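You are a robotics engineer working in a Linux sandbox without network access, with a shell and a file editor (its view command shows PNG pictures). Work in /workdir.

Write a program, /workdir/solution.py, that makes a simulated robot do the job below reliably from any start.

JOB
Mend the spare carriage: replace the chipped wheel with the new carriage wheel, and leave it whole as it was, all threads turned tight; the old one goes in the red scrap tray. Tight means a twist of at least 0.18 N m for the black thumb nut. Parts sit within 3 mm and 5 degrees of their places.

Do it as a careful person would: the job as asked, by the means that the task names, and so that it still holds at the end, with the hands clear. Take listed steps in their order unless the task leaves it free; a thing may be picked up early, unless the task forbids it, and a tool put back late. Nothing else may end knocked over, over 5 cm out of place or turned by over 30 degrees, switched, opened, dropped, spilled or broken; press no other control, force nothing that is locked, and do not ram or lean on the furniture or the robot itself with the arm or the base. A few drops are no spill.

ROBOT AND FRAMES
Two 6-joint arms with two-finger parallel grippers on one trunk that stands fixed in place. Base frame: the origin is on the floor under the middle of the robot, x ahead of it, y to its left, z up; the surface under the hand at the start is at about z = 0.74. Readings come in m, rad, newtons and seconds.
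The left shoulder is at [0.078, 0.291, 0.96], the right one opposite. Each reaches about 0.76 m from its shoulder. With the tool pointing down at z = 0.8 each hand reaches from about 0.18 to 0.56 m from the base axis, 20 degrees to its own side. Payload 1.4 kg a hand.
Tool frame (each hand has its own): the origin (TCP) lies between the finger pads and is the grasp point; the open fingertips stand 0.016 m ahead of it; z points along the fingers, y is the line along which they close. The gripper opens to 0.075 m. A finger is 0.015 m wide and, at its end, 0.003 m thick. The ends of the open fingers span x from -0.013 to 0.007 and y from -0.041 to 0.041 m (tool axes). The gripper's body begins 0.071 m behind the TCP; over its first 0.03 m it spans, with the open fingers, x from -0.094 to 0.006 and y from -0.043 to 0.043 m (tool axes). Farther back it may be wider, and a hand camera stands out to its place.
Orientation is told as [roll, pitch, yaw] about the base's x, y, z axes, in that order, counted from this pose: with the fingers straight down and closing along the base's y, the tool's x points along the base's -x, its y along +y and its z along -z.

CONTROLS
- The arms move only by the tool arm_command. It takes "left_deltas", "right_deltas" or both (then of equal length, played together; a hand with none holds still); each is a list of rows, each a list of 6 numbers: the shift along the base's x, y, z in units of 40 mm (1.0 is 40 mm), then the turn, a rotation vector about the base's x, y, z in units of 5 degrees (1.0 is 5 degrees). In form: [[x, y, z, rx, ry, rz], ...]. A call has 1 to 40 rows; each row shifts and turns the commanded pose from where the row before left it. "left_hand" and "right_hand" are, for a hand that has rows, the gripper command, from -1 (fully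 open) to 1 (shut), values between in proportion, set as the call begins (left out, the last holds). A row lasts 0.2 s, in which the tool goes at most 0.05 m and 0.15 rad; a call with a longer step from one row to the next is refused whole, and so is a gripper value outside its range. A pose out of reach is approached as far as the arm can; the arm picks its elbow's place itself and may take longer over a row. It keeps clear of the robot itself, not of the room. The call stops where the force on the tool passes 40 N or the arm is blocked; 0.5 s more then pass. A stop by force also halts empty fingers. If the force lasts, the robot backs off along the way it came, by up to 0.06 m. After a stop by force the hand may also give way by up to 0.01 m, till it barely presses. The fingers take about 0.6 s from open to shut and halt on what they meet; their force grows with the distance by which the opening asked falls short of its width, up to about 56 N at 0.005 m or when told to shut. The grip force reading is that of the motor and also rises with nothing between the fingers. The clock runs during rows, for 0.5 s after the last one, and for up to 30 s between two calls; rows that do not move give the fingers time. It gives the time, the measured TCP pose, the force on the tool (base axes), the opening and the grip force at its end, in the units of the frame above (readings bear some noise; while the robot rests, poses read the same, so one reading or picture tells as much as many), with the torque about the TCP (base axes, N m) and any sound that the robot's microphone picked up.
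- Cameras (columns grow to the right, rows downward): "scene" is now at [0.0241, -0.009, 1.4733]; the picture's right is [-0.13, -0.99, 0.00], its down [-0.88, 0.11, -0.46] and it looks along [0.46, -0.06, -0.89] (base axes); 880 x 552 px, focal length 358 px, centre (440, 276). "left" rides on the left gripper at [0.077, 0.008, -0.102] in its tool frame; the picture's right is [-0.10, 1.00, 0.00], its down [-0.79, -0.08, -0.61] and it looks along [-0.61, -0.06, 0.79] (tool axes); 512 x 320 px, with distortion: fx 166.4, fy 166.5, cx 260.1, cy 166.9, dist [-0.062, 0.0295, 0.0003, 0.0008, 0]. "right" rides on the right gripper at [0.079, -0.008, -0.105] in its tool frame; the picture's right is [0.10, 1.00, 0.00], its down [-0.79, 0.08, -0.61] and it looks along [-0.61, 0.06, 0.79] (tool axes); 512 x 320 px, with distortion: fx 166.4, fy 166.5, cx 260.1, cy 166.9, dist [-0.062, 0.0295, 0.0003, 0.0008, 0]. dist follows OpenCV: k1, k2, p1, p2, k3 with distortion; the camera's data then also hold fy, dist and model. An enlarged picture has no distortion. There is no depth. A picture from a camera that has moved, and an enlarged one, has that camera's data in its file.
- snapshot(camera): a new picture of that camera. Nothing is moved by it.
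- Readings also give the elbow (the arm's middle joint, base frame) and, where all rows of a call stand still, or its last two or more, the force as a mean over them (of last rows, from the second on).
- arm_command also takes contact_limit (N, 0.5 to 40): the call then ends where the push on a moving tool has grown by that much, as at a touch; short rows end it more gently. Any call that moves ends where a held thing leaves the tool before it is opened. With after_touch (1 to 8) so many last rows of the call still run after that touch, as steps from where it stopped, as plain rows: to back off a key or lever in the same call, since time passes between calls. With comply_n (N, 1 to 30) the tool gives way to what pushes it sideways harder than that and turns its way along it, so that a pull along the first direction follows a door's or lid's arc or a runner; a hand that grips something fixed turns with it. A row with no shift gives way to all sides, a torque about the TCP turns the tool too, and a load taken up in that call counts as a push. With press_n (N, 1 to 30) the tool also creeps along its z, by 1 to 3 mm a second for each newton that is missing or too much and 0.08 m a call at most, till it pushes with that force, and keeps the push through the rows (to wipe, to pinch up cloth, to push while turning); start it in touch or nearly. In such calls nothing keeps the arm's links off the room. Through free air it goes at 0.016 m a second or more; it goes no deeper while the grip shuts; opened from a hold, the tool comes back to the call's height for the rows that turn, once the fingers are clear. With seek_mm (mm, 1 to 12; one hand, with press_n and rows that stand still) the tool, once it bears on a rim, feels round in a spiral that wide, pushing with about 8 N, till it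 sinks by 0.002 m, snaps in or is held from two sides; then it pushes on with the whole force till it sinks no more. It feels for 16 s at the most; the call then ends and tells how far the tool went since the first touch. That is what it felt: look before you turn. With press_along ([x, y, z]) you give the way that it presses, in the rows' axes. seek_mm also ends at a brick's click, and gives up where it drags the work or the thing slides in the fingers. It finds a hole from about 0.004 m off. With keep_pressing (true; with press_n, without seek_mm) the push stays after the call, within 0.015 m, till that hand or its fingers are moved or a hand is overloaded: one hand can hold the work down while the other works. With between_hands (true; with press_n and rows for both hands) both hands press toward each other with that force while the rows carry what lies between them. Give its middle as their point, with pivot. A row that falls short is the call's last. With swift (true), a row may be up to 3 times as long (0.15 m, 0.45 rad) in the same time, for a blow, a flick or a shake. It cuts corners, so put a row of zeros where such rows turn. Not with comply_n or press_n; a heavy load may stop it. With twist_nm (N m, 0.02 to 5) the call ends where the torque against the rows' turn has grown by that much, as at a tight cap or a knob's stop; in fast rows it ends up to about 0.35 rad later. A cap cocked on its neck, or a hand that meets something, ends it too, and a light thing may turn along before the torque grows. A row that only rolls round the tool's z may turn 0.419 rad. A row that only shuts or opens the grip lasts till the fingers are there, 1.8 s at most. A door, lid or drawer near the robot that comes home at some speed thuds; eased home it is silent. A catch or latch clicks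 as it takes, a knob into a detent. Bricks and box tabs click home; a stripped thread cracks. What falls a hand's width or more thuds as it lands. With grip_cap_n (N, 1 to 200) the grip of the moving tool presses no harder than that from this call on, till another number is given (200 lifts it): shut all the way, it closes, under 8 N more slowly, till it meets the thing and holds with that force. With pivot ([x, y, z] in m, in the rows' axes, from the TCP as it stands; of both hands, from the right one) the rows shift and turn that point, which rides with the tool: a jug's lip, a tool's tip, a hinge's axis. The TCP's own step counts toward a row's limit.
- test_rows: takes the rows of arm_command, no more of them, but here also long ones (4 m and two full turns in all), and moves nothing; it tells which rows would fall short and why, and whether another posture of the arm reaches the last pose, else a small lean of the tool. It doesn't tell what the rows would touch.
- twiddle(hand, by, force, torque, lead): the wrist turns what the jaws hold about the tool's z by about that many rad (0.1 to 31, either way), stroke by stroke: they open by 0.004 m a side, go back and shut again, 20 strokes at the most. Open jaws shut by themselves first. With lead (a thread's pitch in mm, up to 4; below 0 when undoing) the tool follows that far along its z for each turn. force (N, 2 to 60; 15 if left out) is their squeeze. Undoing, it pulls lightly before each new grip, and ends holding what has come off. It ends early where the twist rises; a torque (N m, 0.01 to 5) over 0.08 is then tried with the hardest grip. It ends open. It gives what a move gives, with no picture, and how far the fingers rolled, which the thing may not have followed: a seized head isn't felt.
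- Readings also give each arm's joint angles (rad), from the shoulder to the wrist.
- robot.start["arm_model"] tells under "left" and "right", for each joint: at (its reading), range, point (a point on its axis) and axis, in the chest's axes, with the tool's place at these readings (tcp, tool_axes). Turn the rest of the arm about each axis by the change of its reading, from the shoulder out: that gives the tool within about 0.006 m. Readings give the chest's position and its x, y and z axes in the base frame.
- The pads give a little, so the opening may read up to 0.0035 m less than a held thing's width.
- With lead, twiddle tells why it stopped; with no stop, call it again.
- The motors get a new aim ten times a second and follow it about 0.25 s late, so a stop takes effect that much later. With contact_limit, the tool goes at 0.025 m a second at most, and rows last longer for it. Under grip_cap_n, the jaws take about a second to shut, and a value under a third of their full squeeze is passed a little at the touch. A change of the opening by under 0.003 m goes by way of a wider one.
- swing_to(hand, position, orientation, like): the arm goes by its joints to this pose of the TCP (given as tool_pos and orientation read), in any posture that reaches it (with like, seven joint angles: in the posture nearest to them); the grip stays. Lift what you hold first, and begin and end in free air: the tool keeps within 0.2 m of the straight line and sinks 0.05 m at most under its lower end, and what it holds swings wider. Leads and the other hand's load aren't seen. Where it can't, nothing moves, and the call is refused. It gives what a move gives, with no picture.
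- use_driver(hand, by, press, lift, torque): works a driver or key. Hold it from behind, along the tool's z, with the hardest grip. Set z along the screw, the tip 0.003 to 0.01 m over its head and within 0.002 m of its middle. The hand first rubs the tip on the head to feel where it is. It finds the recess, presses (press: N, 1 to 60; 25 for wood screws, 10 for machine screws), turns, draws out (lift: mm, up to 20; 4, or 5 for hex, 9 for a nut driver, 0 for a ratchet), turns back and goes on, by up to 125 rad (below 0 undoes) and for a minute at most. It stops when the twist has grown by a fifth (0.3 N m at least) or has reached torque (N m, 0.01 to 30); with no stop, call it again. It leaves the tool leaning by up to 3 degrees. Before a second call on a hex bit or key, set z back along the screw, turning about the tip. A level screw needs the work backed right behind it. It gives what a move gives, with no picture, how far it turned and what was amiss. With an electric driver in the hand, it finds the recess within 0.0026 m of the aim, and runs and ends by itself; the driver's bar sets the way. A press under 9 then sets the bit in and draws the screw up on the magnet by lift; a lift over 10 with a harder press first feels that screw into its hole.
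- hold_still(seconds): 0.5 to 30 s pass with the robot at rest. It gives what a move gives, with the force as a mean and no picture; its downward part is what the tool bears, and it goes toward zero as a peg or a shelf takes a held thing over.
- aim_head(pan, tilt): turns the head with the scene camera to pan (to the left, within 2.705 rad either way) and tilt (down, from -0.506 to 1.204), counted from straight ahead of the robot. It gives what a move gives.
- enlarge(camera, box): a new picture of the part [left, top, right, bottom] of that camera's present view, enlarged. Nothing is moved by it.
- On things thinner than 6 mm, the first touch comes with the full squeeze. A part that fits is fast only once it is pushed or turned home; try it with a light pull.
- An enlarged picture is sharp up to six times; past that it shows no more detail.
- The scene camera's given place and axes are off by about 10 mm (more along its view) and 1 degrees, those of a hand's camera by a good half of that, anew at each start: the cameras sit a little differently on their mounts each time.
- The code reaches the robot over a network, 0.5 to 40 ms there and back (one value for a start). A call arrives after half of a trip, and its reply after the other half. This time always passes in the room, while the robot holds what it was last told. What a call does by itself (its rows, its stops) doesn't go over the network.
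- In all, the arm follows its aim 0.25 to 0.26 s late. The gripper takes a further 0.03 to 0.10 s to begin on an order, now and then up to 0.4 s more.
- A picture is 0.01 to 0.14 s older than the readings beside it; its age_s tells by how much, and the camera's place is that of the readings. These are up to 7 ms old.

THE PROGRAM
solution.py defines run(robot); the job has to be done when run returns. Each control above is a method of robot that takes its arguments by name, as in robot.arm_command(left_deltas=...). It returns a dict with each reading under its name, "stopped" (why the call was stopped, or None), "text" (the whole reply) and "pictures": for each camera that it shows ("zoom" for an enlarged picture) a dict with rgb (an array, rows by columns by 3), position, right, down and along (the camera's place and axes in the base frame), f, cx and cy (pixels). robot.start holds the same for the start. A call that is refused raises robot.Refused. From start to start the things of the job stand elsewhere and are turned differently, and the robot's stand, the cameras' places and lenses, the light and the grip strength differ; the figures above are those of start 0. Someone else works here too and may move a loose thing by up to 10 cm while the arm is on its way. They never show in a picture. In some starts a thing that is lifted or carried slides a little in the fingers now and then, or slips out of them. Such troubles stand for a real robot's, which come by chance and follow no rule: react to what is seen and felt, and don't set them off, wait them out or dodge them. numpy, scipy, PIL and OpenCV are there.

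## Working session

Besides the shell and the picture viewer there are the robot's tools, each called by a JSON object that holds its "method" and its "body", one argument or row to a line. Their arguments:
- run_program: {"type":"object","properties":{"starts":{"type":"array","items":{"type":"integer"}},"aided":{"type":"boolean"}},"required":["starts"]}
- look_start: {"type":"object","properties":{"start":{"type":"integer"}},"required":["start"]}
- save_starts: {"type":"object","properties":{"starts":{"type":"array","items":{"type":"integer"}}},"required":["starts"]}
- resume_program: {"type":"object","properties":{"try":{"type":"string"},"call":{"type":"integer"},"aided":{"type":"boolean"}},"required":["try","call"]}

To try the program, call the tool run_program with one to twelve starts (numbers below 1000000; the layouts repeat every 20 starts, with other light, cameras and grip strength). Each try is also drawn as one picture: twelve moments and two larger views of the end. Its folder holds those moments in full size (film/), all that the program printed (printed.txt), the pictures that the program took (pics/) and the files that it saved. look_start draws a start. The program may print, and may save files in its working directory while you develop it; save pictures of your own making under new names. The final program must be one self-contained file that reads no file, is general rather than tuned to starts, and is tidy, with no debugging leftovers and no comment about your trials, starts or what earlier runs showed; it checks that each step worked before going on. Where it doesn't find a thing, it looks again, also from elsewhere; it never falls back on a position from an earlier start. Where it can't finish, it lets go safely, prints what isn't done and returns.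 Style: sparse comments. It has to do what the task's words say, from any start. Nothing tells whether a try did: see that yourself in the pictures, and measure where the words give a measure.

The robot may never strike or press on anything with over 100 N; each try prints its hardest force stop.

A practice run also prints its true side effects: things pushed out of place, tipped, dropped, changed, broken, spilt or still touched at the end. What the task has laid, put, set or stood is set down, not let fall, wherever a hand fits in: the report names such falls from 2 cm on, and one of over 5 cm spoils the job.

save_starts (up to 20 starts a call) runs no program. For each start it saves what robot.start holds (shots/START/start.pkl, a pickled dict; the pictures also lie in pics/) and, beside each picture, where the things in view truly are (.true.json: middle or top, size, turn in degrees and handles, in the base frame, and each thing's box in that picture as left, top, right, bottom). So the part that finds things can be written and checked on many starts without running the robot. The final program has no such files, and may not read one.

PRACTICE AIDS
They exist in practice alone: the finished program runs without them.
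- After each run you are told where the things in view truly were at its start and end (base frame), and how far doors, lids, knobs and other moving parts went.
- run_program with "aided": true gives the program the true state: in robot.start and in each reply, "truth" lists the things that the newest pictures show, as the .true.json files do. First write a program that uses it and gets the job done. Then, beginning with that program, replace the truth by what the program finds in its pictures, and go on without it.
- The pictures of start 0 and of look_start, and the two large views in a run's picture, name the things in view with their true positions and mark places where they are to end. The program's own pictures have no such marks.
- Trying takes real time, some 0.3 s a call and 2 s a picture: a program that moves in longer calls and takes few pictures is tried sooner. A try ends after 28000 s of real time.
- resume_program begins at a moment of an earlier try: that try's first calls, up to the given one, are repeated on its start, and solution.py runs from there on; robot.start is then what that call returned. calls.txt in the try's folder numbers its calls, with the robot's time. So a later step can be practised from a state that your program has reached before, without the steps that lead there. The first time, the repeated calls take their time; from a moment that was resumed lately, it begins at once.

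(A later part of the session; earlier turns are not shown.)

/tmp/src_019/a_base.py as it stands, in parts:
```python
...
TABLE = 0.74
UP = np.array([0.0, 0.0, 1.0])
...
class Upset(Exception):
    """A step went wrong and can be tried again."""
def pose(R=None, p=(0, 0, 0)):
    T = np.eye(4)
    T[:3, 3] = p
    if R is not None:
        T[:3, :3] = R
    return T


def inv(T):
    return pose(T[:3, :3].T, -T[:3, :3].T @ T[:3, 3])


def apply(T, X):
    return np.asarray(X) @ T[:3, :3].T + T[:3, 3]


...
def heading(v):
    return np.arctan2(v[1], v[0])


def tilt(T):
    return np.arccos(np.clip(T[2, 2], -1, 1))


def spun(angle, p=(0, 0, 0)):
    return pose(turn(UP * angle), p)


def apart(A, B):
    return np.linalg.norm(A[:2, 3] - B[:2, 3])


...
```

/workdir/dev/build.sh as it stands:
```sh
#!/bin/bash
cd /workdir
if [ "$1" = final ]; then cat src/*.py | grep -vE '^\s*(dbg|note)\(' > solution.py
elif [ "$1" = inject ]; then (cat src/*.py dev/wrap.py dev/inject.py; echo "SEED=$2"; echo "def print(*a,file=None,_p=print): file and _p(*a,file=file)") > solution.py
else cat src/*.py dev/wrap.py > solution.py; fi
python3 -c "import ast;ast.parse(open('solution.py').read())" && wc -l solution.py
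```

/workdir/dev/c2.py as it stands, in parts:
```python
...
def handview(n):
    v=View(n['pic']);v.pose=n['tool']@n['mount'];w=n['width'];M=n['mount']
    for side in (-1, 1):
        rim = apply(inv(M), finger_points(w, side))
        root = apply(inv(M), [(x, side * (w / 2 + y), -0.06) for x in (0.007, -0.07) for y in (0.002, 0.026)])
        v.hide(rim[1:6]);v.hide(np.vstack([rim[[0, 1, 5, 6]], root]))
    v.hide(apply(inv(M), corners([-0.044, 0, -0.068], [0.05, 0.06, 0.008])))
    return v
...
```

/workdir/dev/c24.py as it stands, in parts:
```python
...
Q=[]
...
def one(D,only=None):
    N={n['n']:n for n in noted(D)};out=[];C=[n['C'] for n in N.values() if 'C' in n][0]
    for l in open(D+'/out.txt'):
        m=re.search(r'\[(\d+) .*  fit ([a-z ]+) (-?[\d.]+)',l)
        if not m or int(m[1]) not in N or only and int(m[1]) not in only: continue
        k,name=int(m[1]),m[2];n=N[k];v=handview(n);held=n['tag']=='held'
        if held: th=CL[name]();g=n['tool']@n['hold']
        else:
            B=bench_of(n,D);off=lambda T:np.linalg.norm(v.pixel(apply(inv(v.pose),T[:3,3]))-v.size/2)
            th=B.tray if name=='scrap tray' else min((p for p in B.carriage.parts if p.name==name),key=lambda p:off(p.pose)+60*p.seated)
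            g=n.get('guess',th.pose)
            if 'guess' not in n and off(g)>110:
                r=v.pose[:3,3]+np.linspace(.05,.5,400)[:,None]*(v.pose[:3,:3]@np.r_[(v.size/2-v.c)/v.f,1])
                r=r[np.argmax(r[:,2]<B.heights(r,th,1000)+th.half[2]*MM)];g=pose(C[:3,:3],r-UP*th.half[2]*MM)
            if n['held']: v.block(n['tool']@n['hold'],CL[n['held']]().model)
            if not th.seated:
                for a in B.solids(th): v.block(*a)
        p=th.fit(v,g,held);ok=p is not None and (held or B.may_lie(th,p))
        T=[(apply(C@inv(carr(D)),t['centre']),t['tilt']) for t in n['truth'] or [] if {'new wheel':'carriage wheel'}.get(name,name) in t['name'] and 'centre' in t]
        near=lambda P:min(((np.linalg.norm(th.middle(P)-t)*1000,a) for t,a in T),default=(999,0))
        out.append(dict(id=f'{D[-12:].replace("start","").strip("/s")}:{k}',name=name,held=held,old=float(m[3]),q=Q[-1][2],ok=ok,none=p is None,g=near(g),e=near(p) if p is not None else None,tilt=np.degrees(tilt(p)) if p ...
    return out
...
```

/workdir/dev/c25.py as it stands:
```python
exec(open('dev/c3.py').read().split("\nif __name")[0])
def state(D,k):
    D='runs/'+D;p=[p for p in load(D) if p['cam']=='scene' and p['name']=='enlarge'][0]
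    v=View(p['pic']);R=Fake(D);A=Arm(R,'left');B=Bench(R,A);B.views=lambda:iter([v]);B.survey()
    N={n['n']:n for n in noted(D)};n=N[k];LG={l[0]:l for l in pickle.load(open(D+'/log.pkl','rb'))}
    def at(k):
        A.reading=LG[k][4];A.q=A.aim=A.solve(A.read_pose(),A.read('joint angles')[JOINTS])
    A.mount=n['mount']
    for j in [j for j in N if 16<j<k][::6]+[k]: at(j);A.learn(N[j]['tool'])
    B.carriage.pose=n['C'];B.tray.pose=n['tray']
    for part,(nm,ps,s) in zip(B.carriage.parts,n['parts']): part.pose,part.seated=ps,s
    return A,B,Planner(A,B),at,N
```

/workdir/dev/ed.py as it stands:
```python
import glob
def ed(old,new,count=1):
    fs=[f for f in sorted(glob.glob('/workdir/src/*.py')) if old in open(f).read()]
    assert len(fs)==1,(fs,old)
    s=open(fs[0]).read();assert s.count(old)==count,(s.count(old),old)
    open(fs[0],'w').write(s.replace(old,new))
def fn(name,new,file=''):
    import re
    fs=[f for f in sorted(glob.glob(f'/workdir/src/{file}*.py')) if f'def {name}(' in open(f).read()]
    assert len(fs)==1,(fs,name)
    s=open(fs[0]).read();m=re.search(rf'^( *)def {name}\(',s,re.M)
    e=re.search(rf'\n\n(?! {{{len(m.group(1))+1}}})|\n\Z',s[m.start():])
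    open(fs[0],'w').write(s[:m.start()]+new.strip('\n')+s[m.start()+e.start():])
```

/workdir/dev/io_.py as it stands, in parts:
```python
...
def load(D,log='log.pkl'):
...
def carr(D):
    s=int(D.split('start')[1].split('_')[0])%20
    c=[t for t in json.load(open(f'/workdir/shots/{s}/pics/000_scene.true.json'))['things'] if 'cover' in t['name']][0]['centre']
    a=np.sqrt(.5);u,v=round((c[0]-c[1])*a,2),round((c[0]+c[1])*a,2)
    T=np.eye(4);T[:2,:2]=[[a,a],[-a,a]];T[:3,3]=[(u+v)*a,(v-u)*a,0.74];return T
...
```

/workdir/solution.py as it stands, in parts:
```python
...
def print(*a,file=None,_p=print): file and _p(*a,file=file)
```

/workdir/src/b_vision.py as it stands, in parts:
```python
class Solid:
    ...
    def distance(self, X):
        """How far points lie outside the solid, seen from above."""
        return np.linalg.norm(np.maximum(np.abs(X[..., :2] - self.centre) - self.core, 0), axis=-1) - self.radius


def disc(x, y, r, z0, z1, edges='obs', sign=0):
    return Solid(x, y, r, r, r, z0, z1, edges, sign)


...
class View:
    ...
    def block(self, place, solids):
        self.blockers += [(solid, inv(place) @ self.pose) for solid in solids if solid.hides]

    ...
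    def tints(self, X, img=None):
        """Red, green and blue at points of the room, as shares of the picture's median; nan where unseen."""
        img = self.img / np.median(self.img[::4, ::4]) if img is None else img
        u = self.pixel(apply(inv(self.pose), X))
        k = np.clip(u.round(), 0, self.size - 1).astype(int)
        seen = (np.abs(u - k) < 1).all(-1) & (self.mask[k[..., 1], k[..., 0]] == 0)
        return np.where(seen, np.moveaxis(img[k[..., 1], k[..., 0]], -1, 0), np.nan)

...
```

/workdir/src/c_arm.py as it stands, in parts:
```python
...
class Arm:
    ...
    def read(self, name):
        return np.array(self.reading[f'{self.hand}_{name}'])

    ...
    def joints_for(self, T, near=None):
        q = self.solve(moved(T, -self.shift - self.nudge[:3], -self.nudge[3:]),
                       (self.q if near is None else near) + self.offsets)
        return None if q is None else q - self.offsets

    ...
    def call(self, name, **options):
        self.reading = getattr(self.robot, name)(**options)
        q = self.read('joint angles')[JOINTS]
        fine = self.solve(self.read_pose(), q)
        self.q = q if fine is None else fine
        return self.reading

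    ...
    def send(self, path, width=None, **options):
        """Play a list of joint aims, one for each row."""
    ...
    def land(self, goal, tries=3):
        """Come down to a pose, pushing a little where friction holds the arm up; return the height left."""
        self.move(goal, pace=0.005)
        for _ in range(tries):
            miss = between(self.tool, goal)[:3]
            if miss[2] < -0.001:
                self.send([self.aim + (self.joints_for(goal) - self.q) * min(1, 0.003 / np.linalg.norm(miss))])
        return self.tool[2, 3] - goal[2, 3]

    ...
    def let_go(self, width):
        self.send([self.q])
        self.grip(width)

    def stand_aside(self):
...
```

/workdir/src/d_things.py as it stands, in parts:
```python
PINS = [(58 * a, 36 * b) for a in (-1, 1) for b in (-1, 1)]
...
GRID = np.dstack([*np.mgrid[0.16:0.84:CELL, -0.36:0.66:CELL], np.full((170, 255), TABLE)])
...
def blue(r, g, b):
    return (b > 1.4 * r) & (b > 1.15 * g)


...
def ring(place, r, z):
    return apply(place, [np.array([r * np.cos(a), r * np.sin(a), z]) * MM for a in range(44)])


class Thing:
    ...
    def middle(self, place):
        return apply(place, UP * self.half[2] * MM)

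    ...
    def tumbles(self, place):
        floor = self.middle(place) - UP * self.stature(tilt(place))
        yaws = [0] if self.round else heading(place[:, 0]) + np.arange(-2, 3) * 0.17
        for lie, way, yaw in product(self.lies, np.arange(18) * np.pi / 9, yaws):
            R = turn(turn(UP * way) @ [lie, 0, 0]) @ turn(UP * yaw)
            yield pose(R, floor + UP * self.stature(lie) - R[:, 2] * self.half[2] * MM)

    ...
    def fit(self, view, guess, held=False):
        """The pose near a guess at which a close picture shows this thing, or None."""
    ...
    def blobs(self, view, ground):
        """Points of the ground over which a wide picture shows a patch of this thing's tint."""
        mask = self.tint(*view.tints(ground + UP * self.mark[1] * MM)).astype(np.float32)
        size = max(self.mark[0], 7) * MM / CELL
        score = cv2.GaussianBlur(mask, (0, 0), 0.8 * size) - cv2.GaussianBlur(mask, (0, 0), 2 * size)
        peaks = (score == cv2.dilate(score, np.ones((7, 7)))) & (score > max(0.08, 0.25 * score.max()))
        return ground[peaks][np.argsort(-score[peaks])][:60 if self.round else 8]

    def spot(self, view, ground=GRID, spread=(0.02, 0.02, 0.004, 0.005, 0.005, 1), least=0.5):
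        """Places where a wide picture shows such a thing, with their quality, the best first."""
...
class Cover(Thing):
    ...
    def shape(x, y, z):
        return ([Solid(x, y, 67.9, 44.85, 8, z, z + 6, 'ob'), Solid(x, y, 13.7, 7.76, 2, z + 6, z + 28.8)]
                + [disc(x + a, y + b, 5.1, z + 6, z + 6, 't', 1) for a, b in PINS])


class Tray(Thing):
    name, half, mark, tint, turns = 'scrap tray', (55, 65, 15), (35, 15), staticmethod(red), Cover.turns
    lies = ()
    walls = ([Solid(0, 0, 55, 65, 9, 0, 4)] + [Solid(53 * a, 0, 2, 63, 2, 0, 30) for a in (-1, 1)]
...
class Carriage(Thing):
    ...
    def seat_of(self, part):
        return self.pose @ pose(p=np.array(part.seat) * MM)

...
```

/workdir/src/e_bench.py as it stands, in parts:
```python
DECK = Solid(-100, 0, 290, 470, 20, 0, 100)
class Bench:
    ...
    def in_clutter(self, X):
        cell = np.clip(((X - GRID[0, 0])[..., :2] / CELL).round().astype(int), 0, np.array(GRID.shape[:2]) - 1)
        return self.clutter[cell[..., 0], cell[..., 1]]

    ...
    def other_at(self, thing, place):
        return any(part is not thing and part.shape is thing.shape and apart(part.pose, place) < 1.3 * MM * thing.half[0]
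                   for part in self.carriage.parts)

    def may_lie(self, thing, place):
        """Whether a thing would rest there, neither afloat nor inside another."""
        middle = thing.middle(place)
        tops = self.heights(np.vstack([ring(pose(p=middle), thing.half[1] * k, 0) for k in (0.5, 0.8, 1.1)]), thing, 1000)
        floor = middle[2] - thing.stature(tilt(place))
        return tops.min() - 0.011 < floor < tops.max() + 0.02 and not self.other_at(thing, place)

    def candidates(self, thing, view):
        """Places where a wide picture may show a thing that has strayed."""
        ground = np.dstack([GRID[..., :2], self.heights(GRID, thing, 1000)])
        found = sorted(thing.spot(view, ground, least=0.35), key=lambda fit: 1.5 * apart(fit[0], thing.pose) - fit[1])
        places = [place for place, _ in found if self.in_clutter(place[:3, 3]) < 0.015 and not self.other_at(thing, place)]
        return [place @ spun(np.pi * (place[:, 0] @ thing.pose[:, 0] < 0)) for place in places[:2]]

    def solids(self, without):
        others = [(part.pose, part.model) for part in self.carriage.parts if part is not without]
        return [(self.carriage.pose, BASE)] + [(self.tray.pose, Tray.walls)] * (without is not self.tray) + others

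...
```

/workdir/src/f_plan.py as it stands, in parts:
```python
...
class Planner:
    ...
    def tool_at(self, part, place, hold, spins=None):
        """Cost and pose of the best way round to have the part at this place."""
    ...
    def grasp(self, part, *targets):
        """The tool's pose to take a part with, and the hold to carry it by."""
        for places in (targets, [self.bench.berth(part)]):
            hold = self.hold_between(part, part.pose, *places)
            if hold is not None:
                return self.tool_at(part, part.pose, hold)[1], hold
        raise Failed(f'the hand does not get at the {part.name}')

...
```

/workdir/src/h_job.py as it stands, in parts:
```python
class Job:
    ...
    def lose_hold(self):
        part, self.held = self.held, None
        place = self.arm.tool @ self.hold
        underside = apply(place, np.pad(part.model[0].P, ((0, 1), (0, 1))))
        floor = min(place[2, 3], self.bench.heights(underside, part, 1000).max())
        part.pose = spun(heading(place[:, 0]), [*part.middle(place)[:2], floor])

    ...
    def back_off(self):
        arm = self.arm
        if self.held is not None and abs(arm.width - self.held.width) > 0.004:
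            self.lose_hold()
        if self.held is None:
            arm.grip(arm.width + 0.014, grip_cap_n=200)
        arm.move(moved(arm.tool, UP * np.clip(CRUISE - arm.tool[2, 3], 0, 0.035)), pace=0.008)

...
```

View /workdir/dev/t.png

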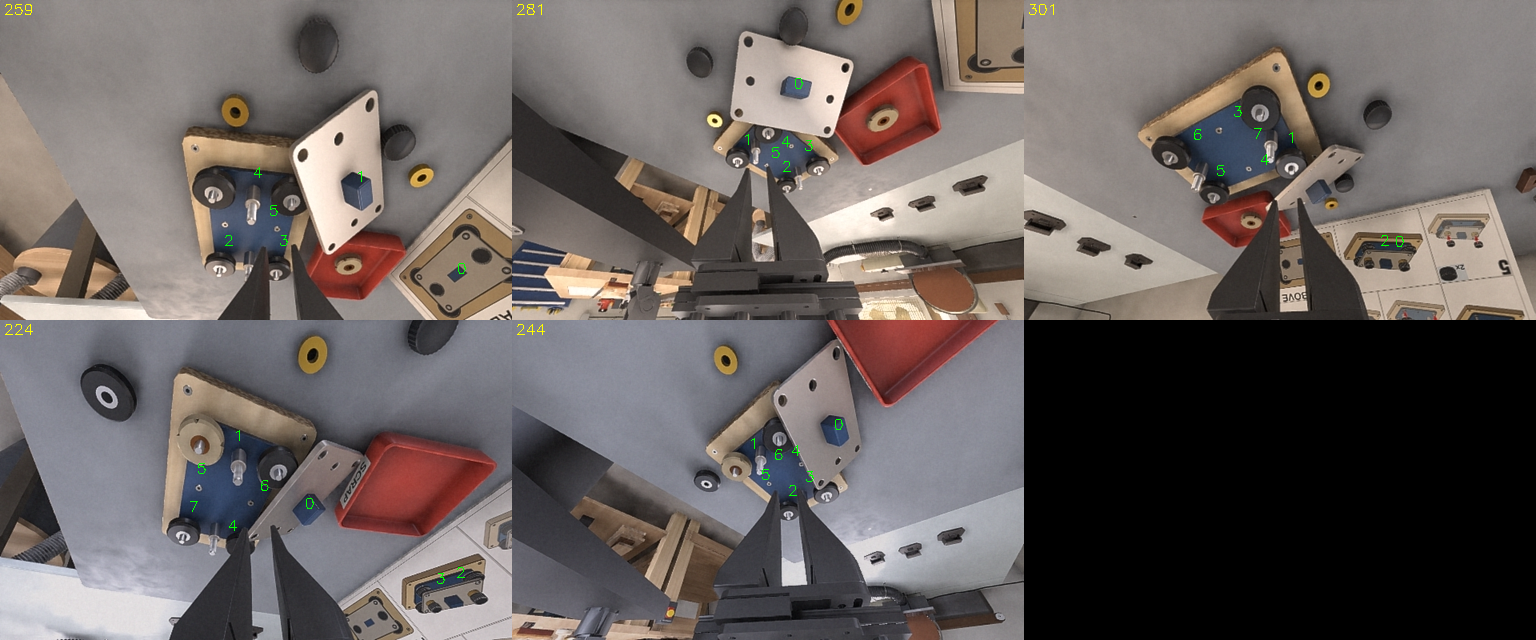

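```bash
cd /workdir && cat > dev/t2.py <<'E'
exec(open('dev/ed.py').read())
fn('heights','''    def tops(self, X, without, slope=1000, more=()):
        """Height of the things at or near each point, with a sloping skirt round every solid."""
        top = TABLE
        for place, solids in (*self.solids(without), *more):
            local = apply(inv(place), X)
            for solid in solids:
                if solid.hides:
                    top = np.maximum(top, place[2, 3] + solid.z[1] - slope * np.maximum(solid.distance(local) - 0.002, 0))
        return top

    def heights(self, X, without):
        """What the hand has to stay over at each point."""
        deck = pose(p=self.arm.shift + UP * TABLE), [DECK]
        return np.maximum(self.tops(X, without, 3, [deck]), TABLE + 0.016 * (self.in_clutter(X) > 0))
''')
ed("self.heights(np.vstack([ring(pose(p=middle), thing.half[1] * k, 0) for k in (0.5, 0.8, 1.1)]), thing, 1000)","self.tops(np.vstack([ring(pose(p=middle), thing.half[1] * k, 0) for k in (0.5, 0.8, 1.1, 1.3)]), thing)")
ed("self.bench.heights(underside, part, 1000)","self.bench.tops(underside, part)")
fn('candidates','''    def candidates(self, thing, view):
        """Places where a wide picture may show a thing that has strayed."""
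        ground, slopes = (np.dstack([GRID[..., :2], self.tops(GRID, thing, slope)]) for slope in (1000, 0.8))
        found = thing.spot(view, ground, least=0.35 if thing.round else 0.55)
        if isinstance(thing, Cover):
            found += [(spun(heading(thing.pose[:, 0]), p), 0.4) for p in thing.blobs(view, slopes)]
        places = [place for place, _ in sorted(found, key=lambda fit: 1.5 * apart(fit[0], thing.pose) - fit[1])
                  if thing.shows(view, place) and self.in_clutter(place[:3, 3]) < 0.015 and not self.other_at(thing, place)]
        return [place @ spun(np.pi * (place[:, 0] @ thing.pose[:, 0] < 0)) for place in places[:2]]
''')
ed("""                + [disc(x + a, y + b, 5.1, z + 6, z + 6, 't', 1) for a, b in PINS])
""","""                + [disc(x + a, y + b, 5.1, z + 6, z + 6, 't', 1) for a, b in PINS])

    def shows(self, view, place):
        grip, plate = view.tints(ring(place, 4, 25)), view.tints(ring(place, 36, 6))
        return blue(*grip).sum() >= 0.35 * np.isfinite(grip[0]).sum() and blue(*plate).sum() < 0.2 * np.isfinite(plate[0]).sum()
""")
ed("np.arange(-2, 3) * 0.17","np.arange(-4, 5) * 0.17")
E
python3 dev/t2.py; sed -i 's/B.heights(r,th,1000)/B.tops(r,th)/' dev/c24.py; cat > dev/t1.py <<'E'
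exec(open('dev/c25.py').read())
import time
ims=[];Q=[]
def dbg(*a): Q.append(a[2])
for D,k0,ws,ks in(('019_start29',248,(259,281,301),(248,251,254,257)),('019_start22',213,(224,244),(213,216,219,222))):
    A,B,P,at,N=state(D,k0);C=B.carriage.pose;cv=B.carriage.cover
    t=[t for t in N[k0]['truth'] if 'cover' in t['name']][0];p=apply(C@inv(carr('runs/'+D)),t['centre']);G=[]
    for k in ws:
        c=B.candidates(cv,handview(N[k]));print(k,[((cv.middle(g)-p)*1000).round().tolist() for g in c]);G+=c
    for k in ks:
        v=handview(N[k]);t0=time.time()
        for a in B.solids(cv): v.block(*a)
        f=cv.fit(v,G[0]);im=v.rgb.copy()
        print(' ',k,Q[-1],f is not None and (((cv.middle(f)-p)*1000).round(),round(np.degrees(tilt(f))),B.may_lie(cv,f)),round(time.time()-t0))
        if f is not None:
            cv.pose=f
            try: g,h=P.grasp(cv,B.carriage.seat_of(cv));print('    cost',round(P.tool_at(cv,f,h)[0],3),round(np.arctan2(-h[0,2],-h[2,2]),2),A.joints_for(g,A.zero))
            except Failed as e: print(e)
E
python3 dev/t1.py
```

```text
259 [[-8.0, 7.0, -11.0]]
281 [[-64.0, -45.0, 21.0], [-4.0, 7.0, -13.0]]
301 [[-80.0, -73.0, 28.0]]
  248 0.59 (array([-1.,  0.,  1.]), 34, True) 14
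    cost 0.0 0.2 [ 0.14  0.87  1.48  0.67  0.95 -0.  ]
  251 0.6 (array([-1.,  0.,  1.]), 34, True) 13
    cost 0.0 0.2 [ 0.14  0.86  1.49  0.66  0.95 -0.  ]
  254 0.86 (array([-1.,  0.,  1.]), 34, True) 13
    cost 0.0 0.2 [ 0.14  0.87  1.48  0.67  0.95 -0.01]
  257 0.6 (array([-1., -0.,  0.]), 34, True) 13
    cost 0.0 0.2 [ 0.14  0.86  1.49  0.66  0.95 -0.  ]
224 [[-22.0, 3.0, 5.0], [-102.0, -17.0, 23.0]]
244 [[-90.0, -9.0, 22.0], [-2.0, 7.0, -11.0]]
  213 0.74 (array([-0., -1., -0.]), 34, True) 13
    cost 0.006 0.68 [-0.04  1.16  0.95  1.08  0.71 -0.86]
  216 0.8 (array([-0., -1.,  0.]), 34, True) 14
    cost 0.006 0.68 [-0.04  1.15  0.96  1.07  0.71 -0.85]
  219 0.78 (array([ 0., -0., -0.]), 34, True) 14
    cost 0.007 0.68 [-0.04  1.17  0.93  1.09  0.71 -0.86]
  222 0.7 (array([ -4.,  -3., -15.]), 51, np.False_) 13
    cost 0.011 0.68 [0.01 1.23 0.82 1.11 1.04 0.06]
```

```bash
cd /workdir && cat > dev/t2.py <<'E'
exec(open('dev/ed.py').read())
ed("            if miss[2] < -0.001:\n","            if miss[2] < -0.001 and self.read('contact_force')[2] < 16:\n")
ed("""        if self.held is None:
            arm.grip(arm.width + 0.014, grip_cap_n=200)
""","""        if self.held is None:
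            arm.let_go(arm.width + 0.014 * (arm.read('finger_force') > 2))
""")
ed("""        self.send([self.q])
        self.grip(width)
""","""        self.send([self.q])
        self.grip(width, grip_cap_n=200)
""")
ed("""        self.reading = getattr(self.robot, name)(**options)
""","""        try:
            self.reading = getattr(self.robot, name)(**options)
        except self.robot.Refused as refusal:
            raise Upset(f'a move was refused ({refusal})') from refusal
""")
E
python3 dev/t2.py; cat src/g_wrench.py; python3 - <<'E'
import pickle,glob,numpy as np
a=[];b=[]
for D in glob.glob('/workdir/runs/017*'):
    for l in pickle.load(open(D+'/log.pkl','rb')):
        if 'left_hand' in l[2]:
            w=(1-l[2]['left_hand'])*.0375;(a if l[4]['left_gripper_width']>w+.003 else b).append(l[4]['left_finger_force'])
print(np.percentile(a,[0,1,10,50]),np.percentile(b,[50,90,99,100]))
E
bash dev/build.sh
```

```text
PITCH = 0.00125
THREAD = 0.008
TIGHT = 0.42


class Wrench:
    """Strokes of the hand round a stud. Heights are those of the nut over its seat."""

    def __init__(self, arm, seat, hold):
        self.arm, self.hold = arm, hold
        self.seat = spun(heading(seat[:3, 3] - arm.base), seat[:3, 3])
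        self.swing = max((a for a in np.arange(0.6, 1.55, 0.1)
                          if all(arm.bend(self.at(side * a, 0.025)) > BENT for side in (-1, 1))), default=0.5)
        self.lead = PITCH * self.swing / np.pi
        self.strokes = range(int(1.7 * THREAD / self.lead))

    def at(self, angle, height):
        return self.seat @ spun(angle, UP * height) @ inv(self.hold)

    @property
    def place(self):
        return inv(self.seat) @ self.arm.tool @ self.hold

    @property
    def twist(self):
        """The lesser of two measures: the motors' torque, and how far the soft wrist lags."""
        return min(self.arm.read('wrist_torque')[2], 10 * (self.arm.q - self.arm.aim)[5] - 0.08)

    def arc(self, angle, height, rate):
        start, path = heading(self.place[:, 0]), [self.arm.q]
        n = int(abs(angle - start) / rate) + 1
        for s in np.clip((np.arange(n + 1) + 0.5) / n, 0, 1):
            path.append(self.arm.joints_near(self.at(start + s * (angle - start), height), path[-1]))
        return path[1:]

    def swing_back(self, angle, height, within=0.003):
        arm = self.arm
        arm.send([arm.q] * 2 + arm.led(self.arc(angle, height, 0.3)), 0.044, swift=True, grip_cap_n=200)
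        if np.abs(self.place[:3, 3] - UP * height).max() > within:
            arm.settle(self.at(angle, height + 0.001), tries=1)
            arm.land(self.at(angle, height + 0.0005))

    def check_grip(self):
        if abs(self.arm.width - Nut.width) > 0.003:
            raise Upset('the fingers lost the nut')

    def comes_off(self, angle, height, level):
        """After a light pull from that level: where the nut seems to follow, pull on to be sure."""
        if self.place[2, 3] - level > 0.004:
            self.arm.move(self.at(angle, height + 0.023))
            dbg('   pulled', (self.place[2, 3] - level) * 1000, self.arm.read('contact_force'))
            if self.place[2, 3] - level + MM * self.arm.read('contact_force')[2] > 0.008:
                return True
            self.arm.move(self.at(angle, height - 0.002), pace=0.006)
        return False

    def undo(self, height):
        arm = self.arm
        for _ in self.strokes:
            self.swing_back(-self.swing, height)
            level, height = self.place[2, 3], min(height + self.lead, THREAD)
            path = self.arc(self.swing, height, 0.24) + self.arc(self.swing, height + 0.014, 0.24)[-1:]
            arm.send([arm.aim] * 3 + arm.led(path), 0, swift=True)
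            dbg('   undo', _, round(height * 1000, 1), round((self.place[2, 3] - level) * 1000, 1), self.place[:3, 3] * 1000, arm.width)
            self.check_grip()
            if self.comes_off(self.swing, height, level):
                return moved(self.at(self.swing, 0), UP * level)
        raise Failed('a nut does not come off')

    def start(self):
        """Turn the held nut into its thread; return whether it has caught."""
        arm = self.arm
        arm.send(arm.pressing(self.arc(-self.swing, THREAD - 0.001, 0.12), 2.5))
        level = self.place[2, 3]
        arm.move(self.at(-self.swing, level + 0.013))
        dbg('   started', round(level * 1000, 1), self.place[:3, 3] * 1000, arm.width)
        self.check_grip()
        return not self.comes_off(-self.swing, level, level)

    def do_up(self, height):
        arm = self.arm
        for _ in self.strokes:
            self.swing_back(self.swing, height)
            height = max(height - self.lead, 0)
            arm.grip(0, 3, grip_cap_n=30)
            try:
                arm.send(arm.led(self.arc(-self.swing, height - 0.001, 0.12)), twist_nm=0.2)
                resists = self.twist > 0.15
            except Upset:
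                resists = True
            dbg('   do', _, round(height * 1000, 1), self.place[:3, 3] * 1000, round(heading(self.place[:, 0]), 2), arm.width, arm.read('wrist_torque')[2], round(self.twist, 2))
            self.check_grip()
            if resists and self.pull_tight(height):
                return
        raise Upset('a nut does not get tight')

    def pull_tight(self, height):
        self.swing_back(0.3, height, 0.0015)
        self.arm.grip(0, 3)
        self.check_grip()
        twists = []
        for angle in np.arange(0.26, -0.6, -0.04):
            self.arm.move(self.at(angle, height))
            twists.append(self.twist)
            if self.twist > TIGHT:
                break
        dbg('   tight', np.array(twists) * 100)
        return twists[-1] > TIGHT or np.median(twists[-10:]) > 0.7 * TIGHT


[25.4  25.97 27.1  50.85] [0.1 0.1 0.2 0.3]
1516 solution.py
```

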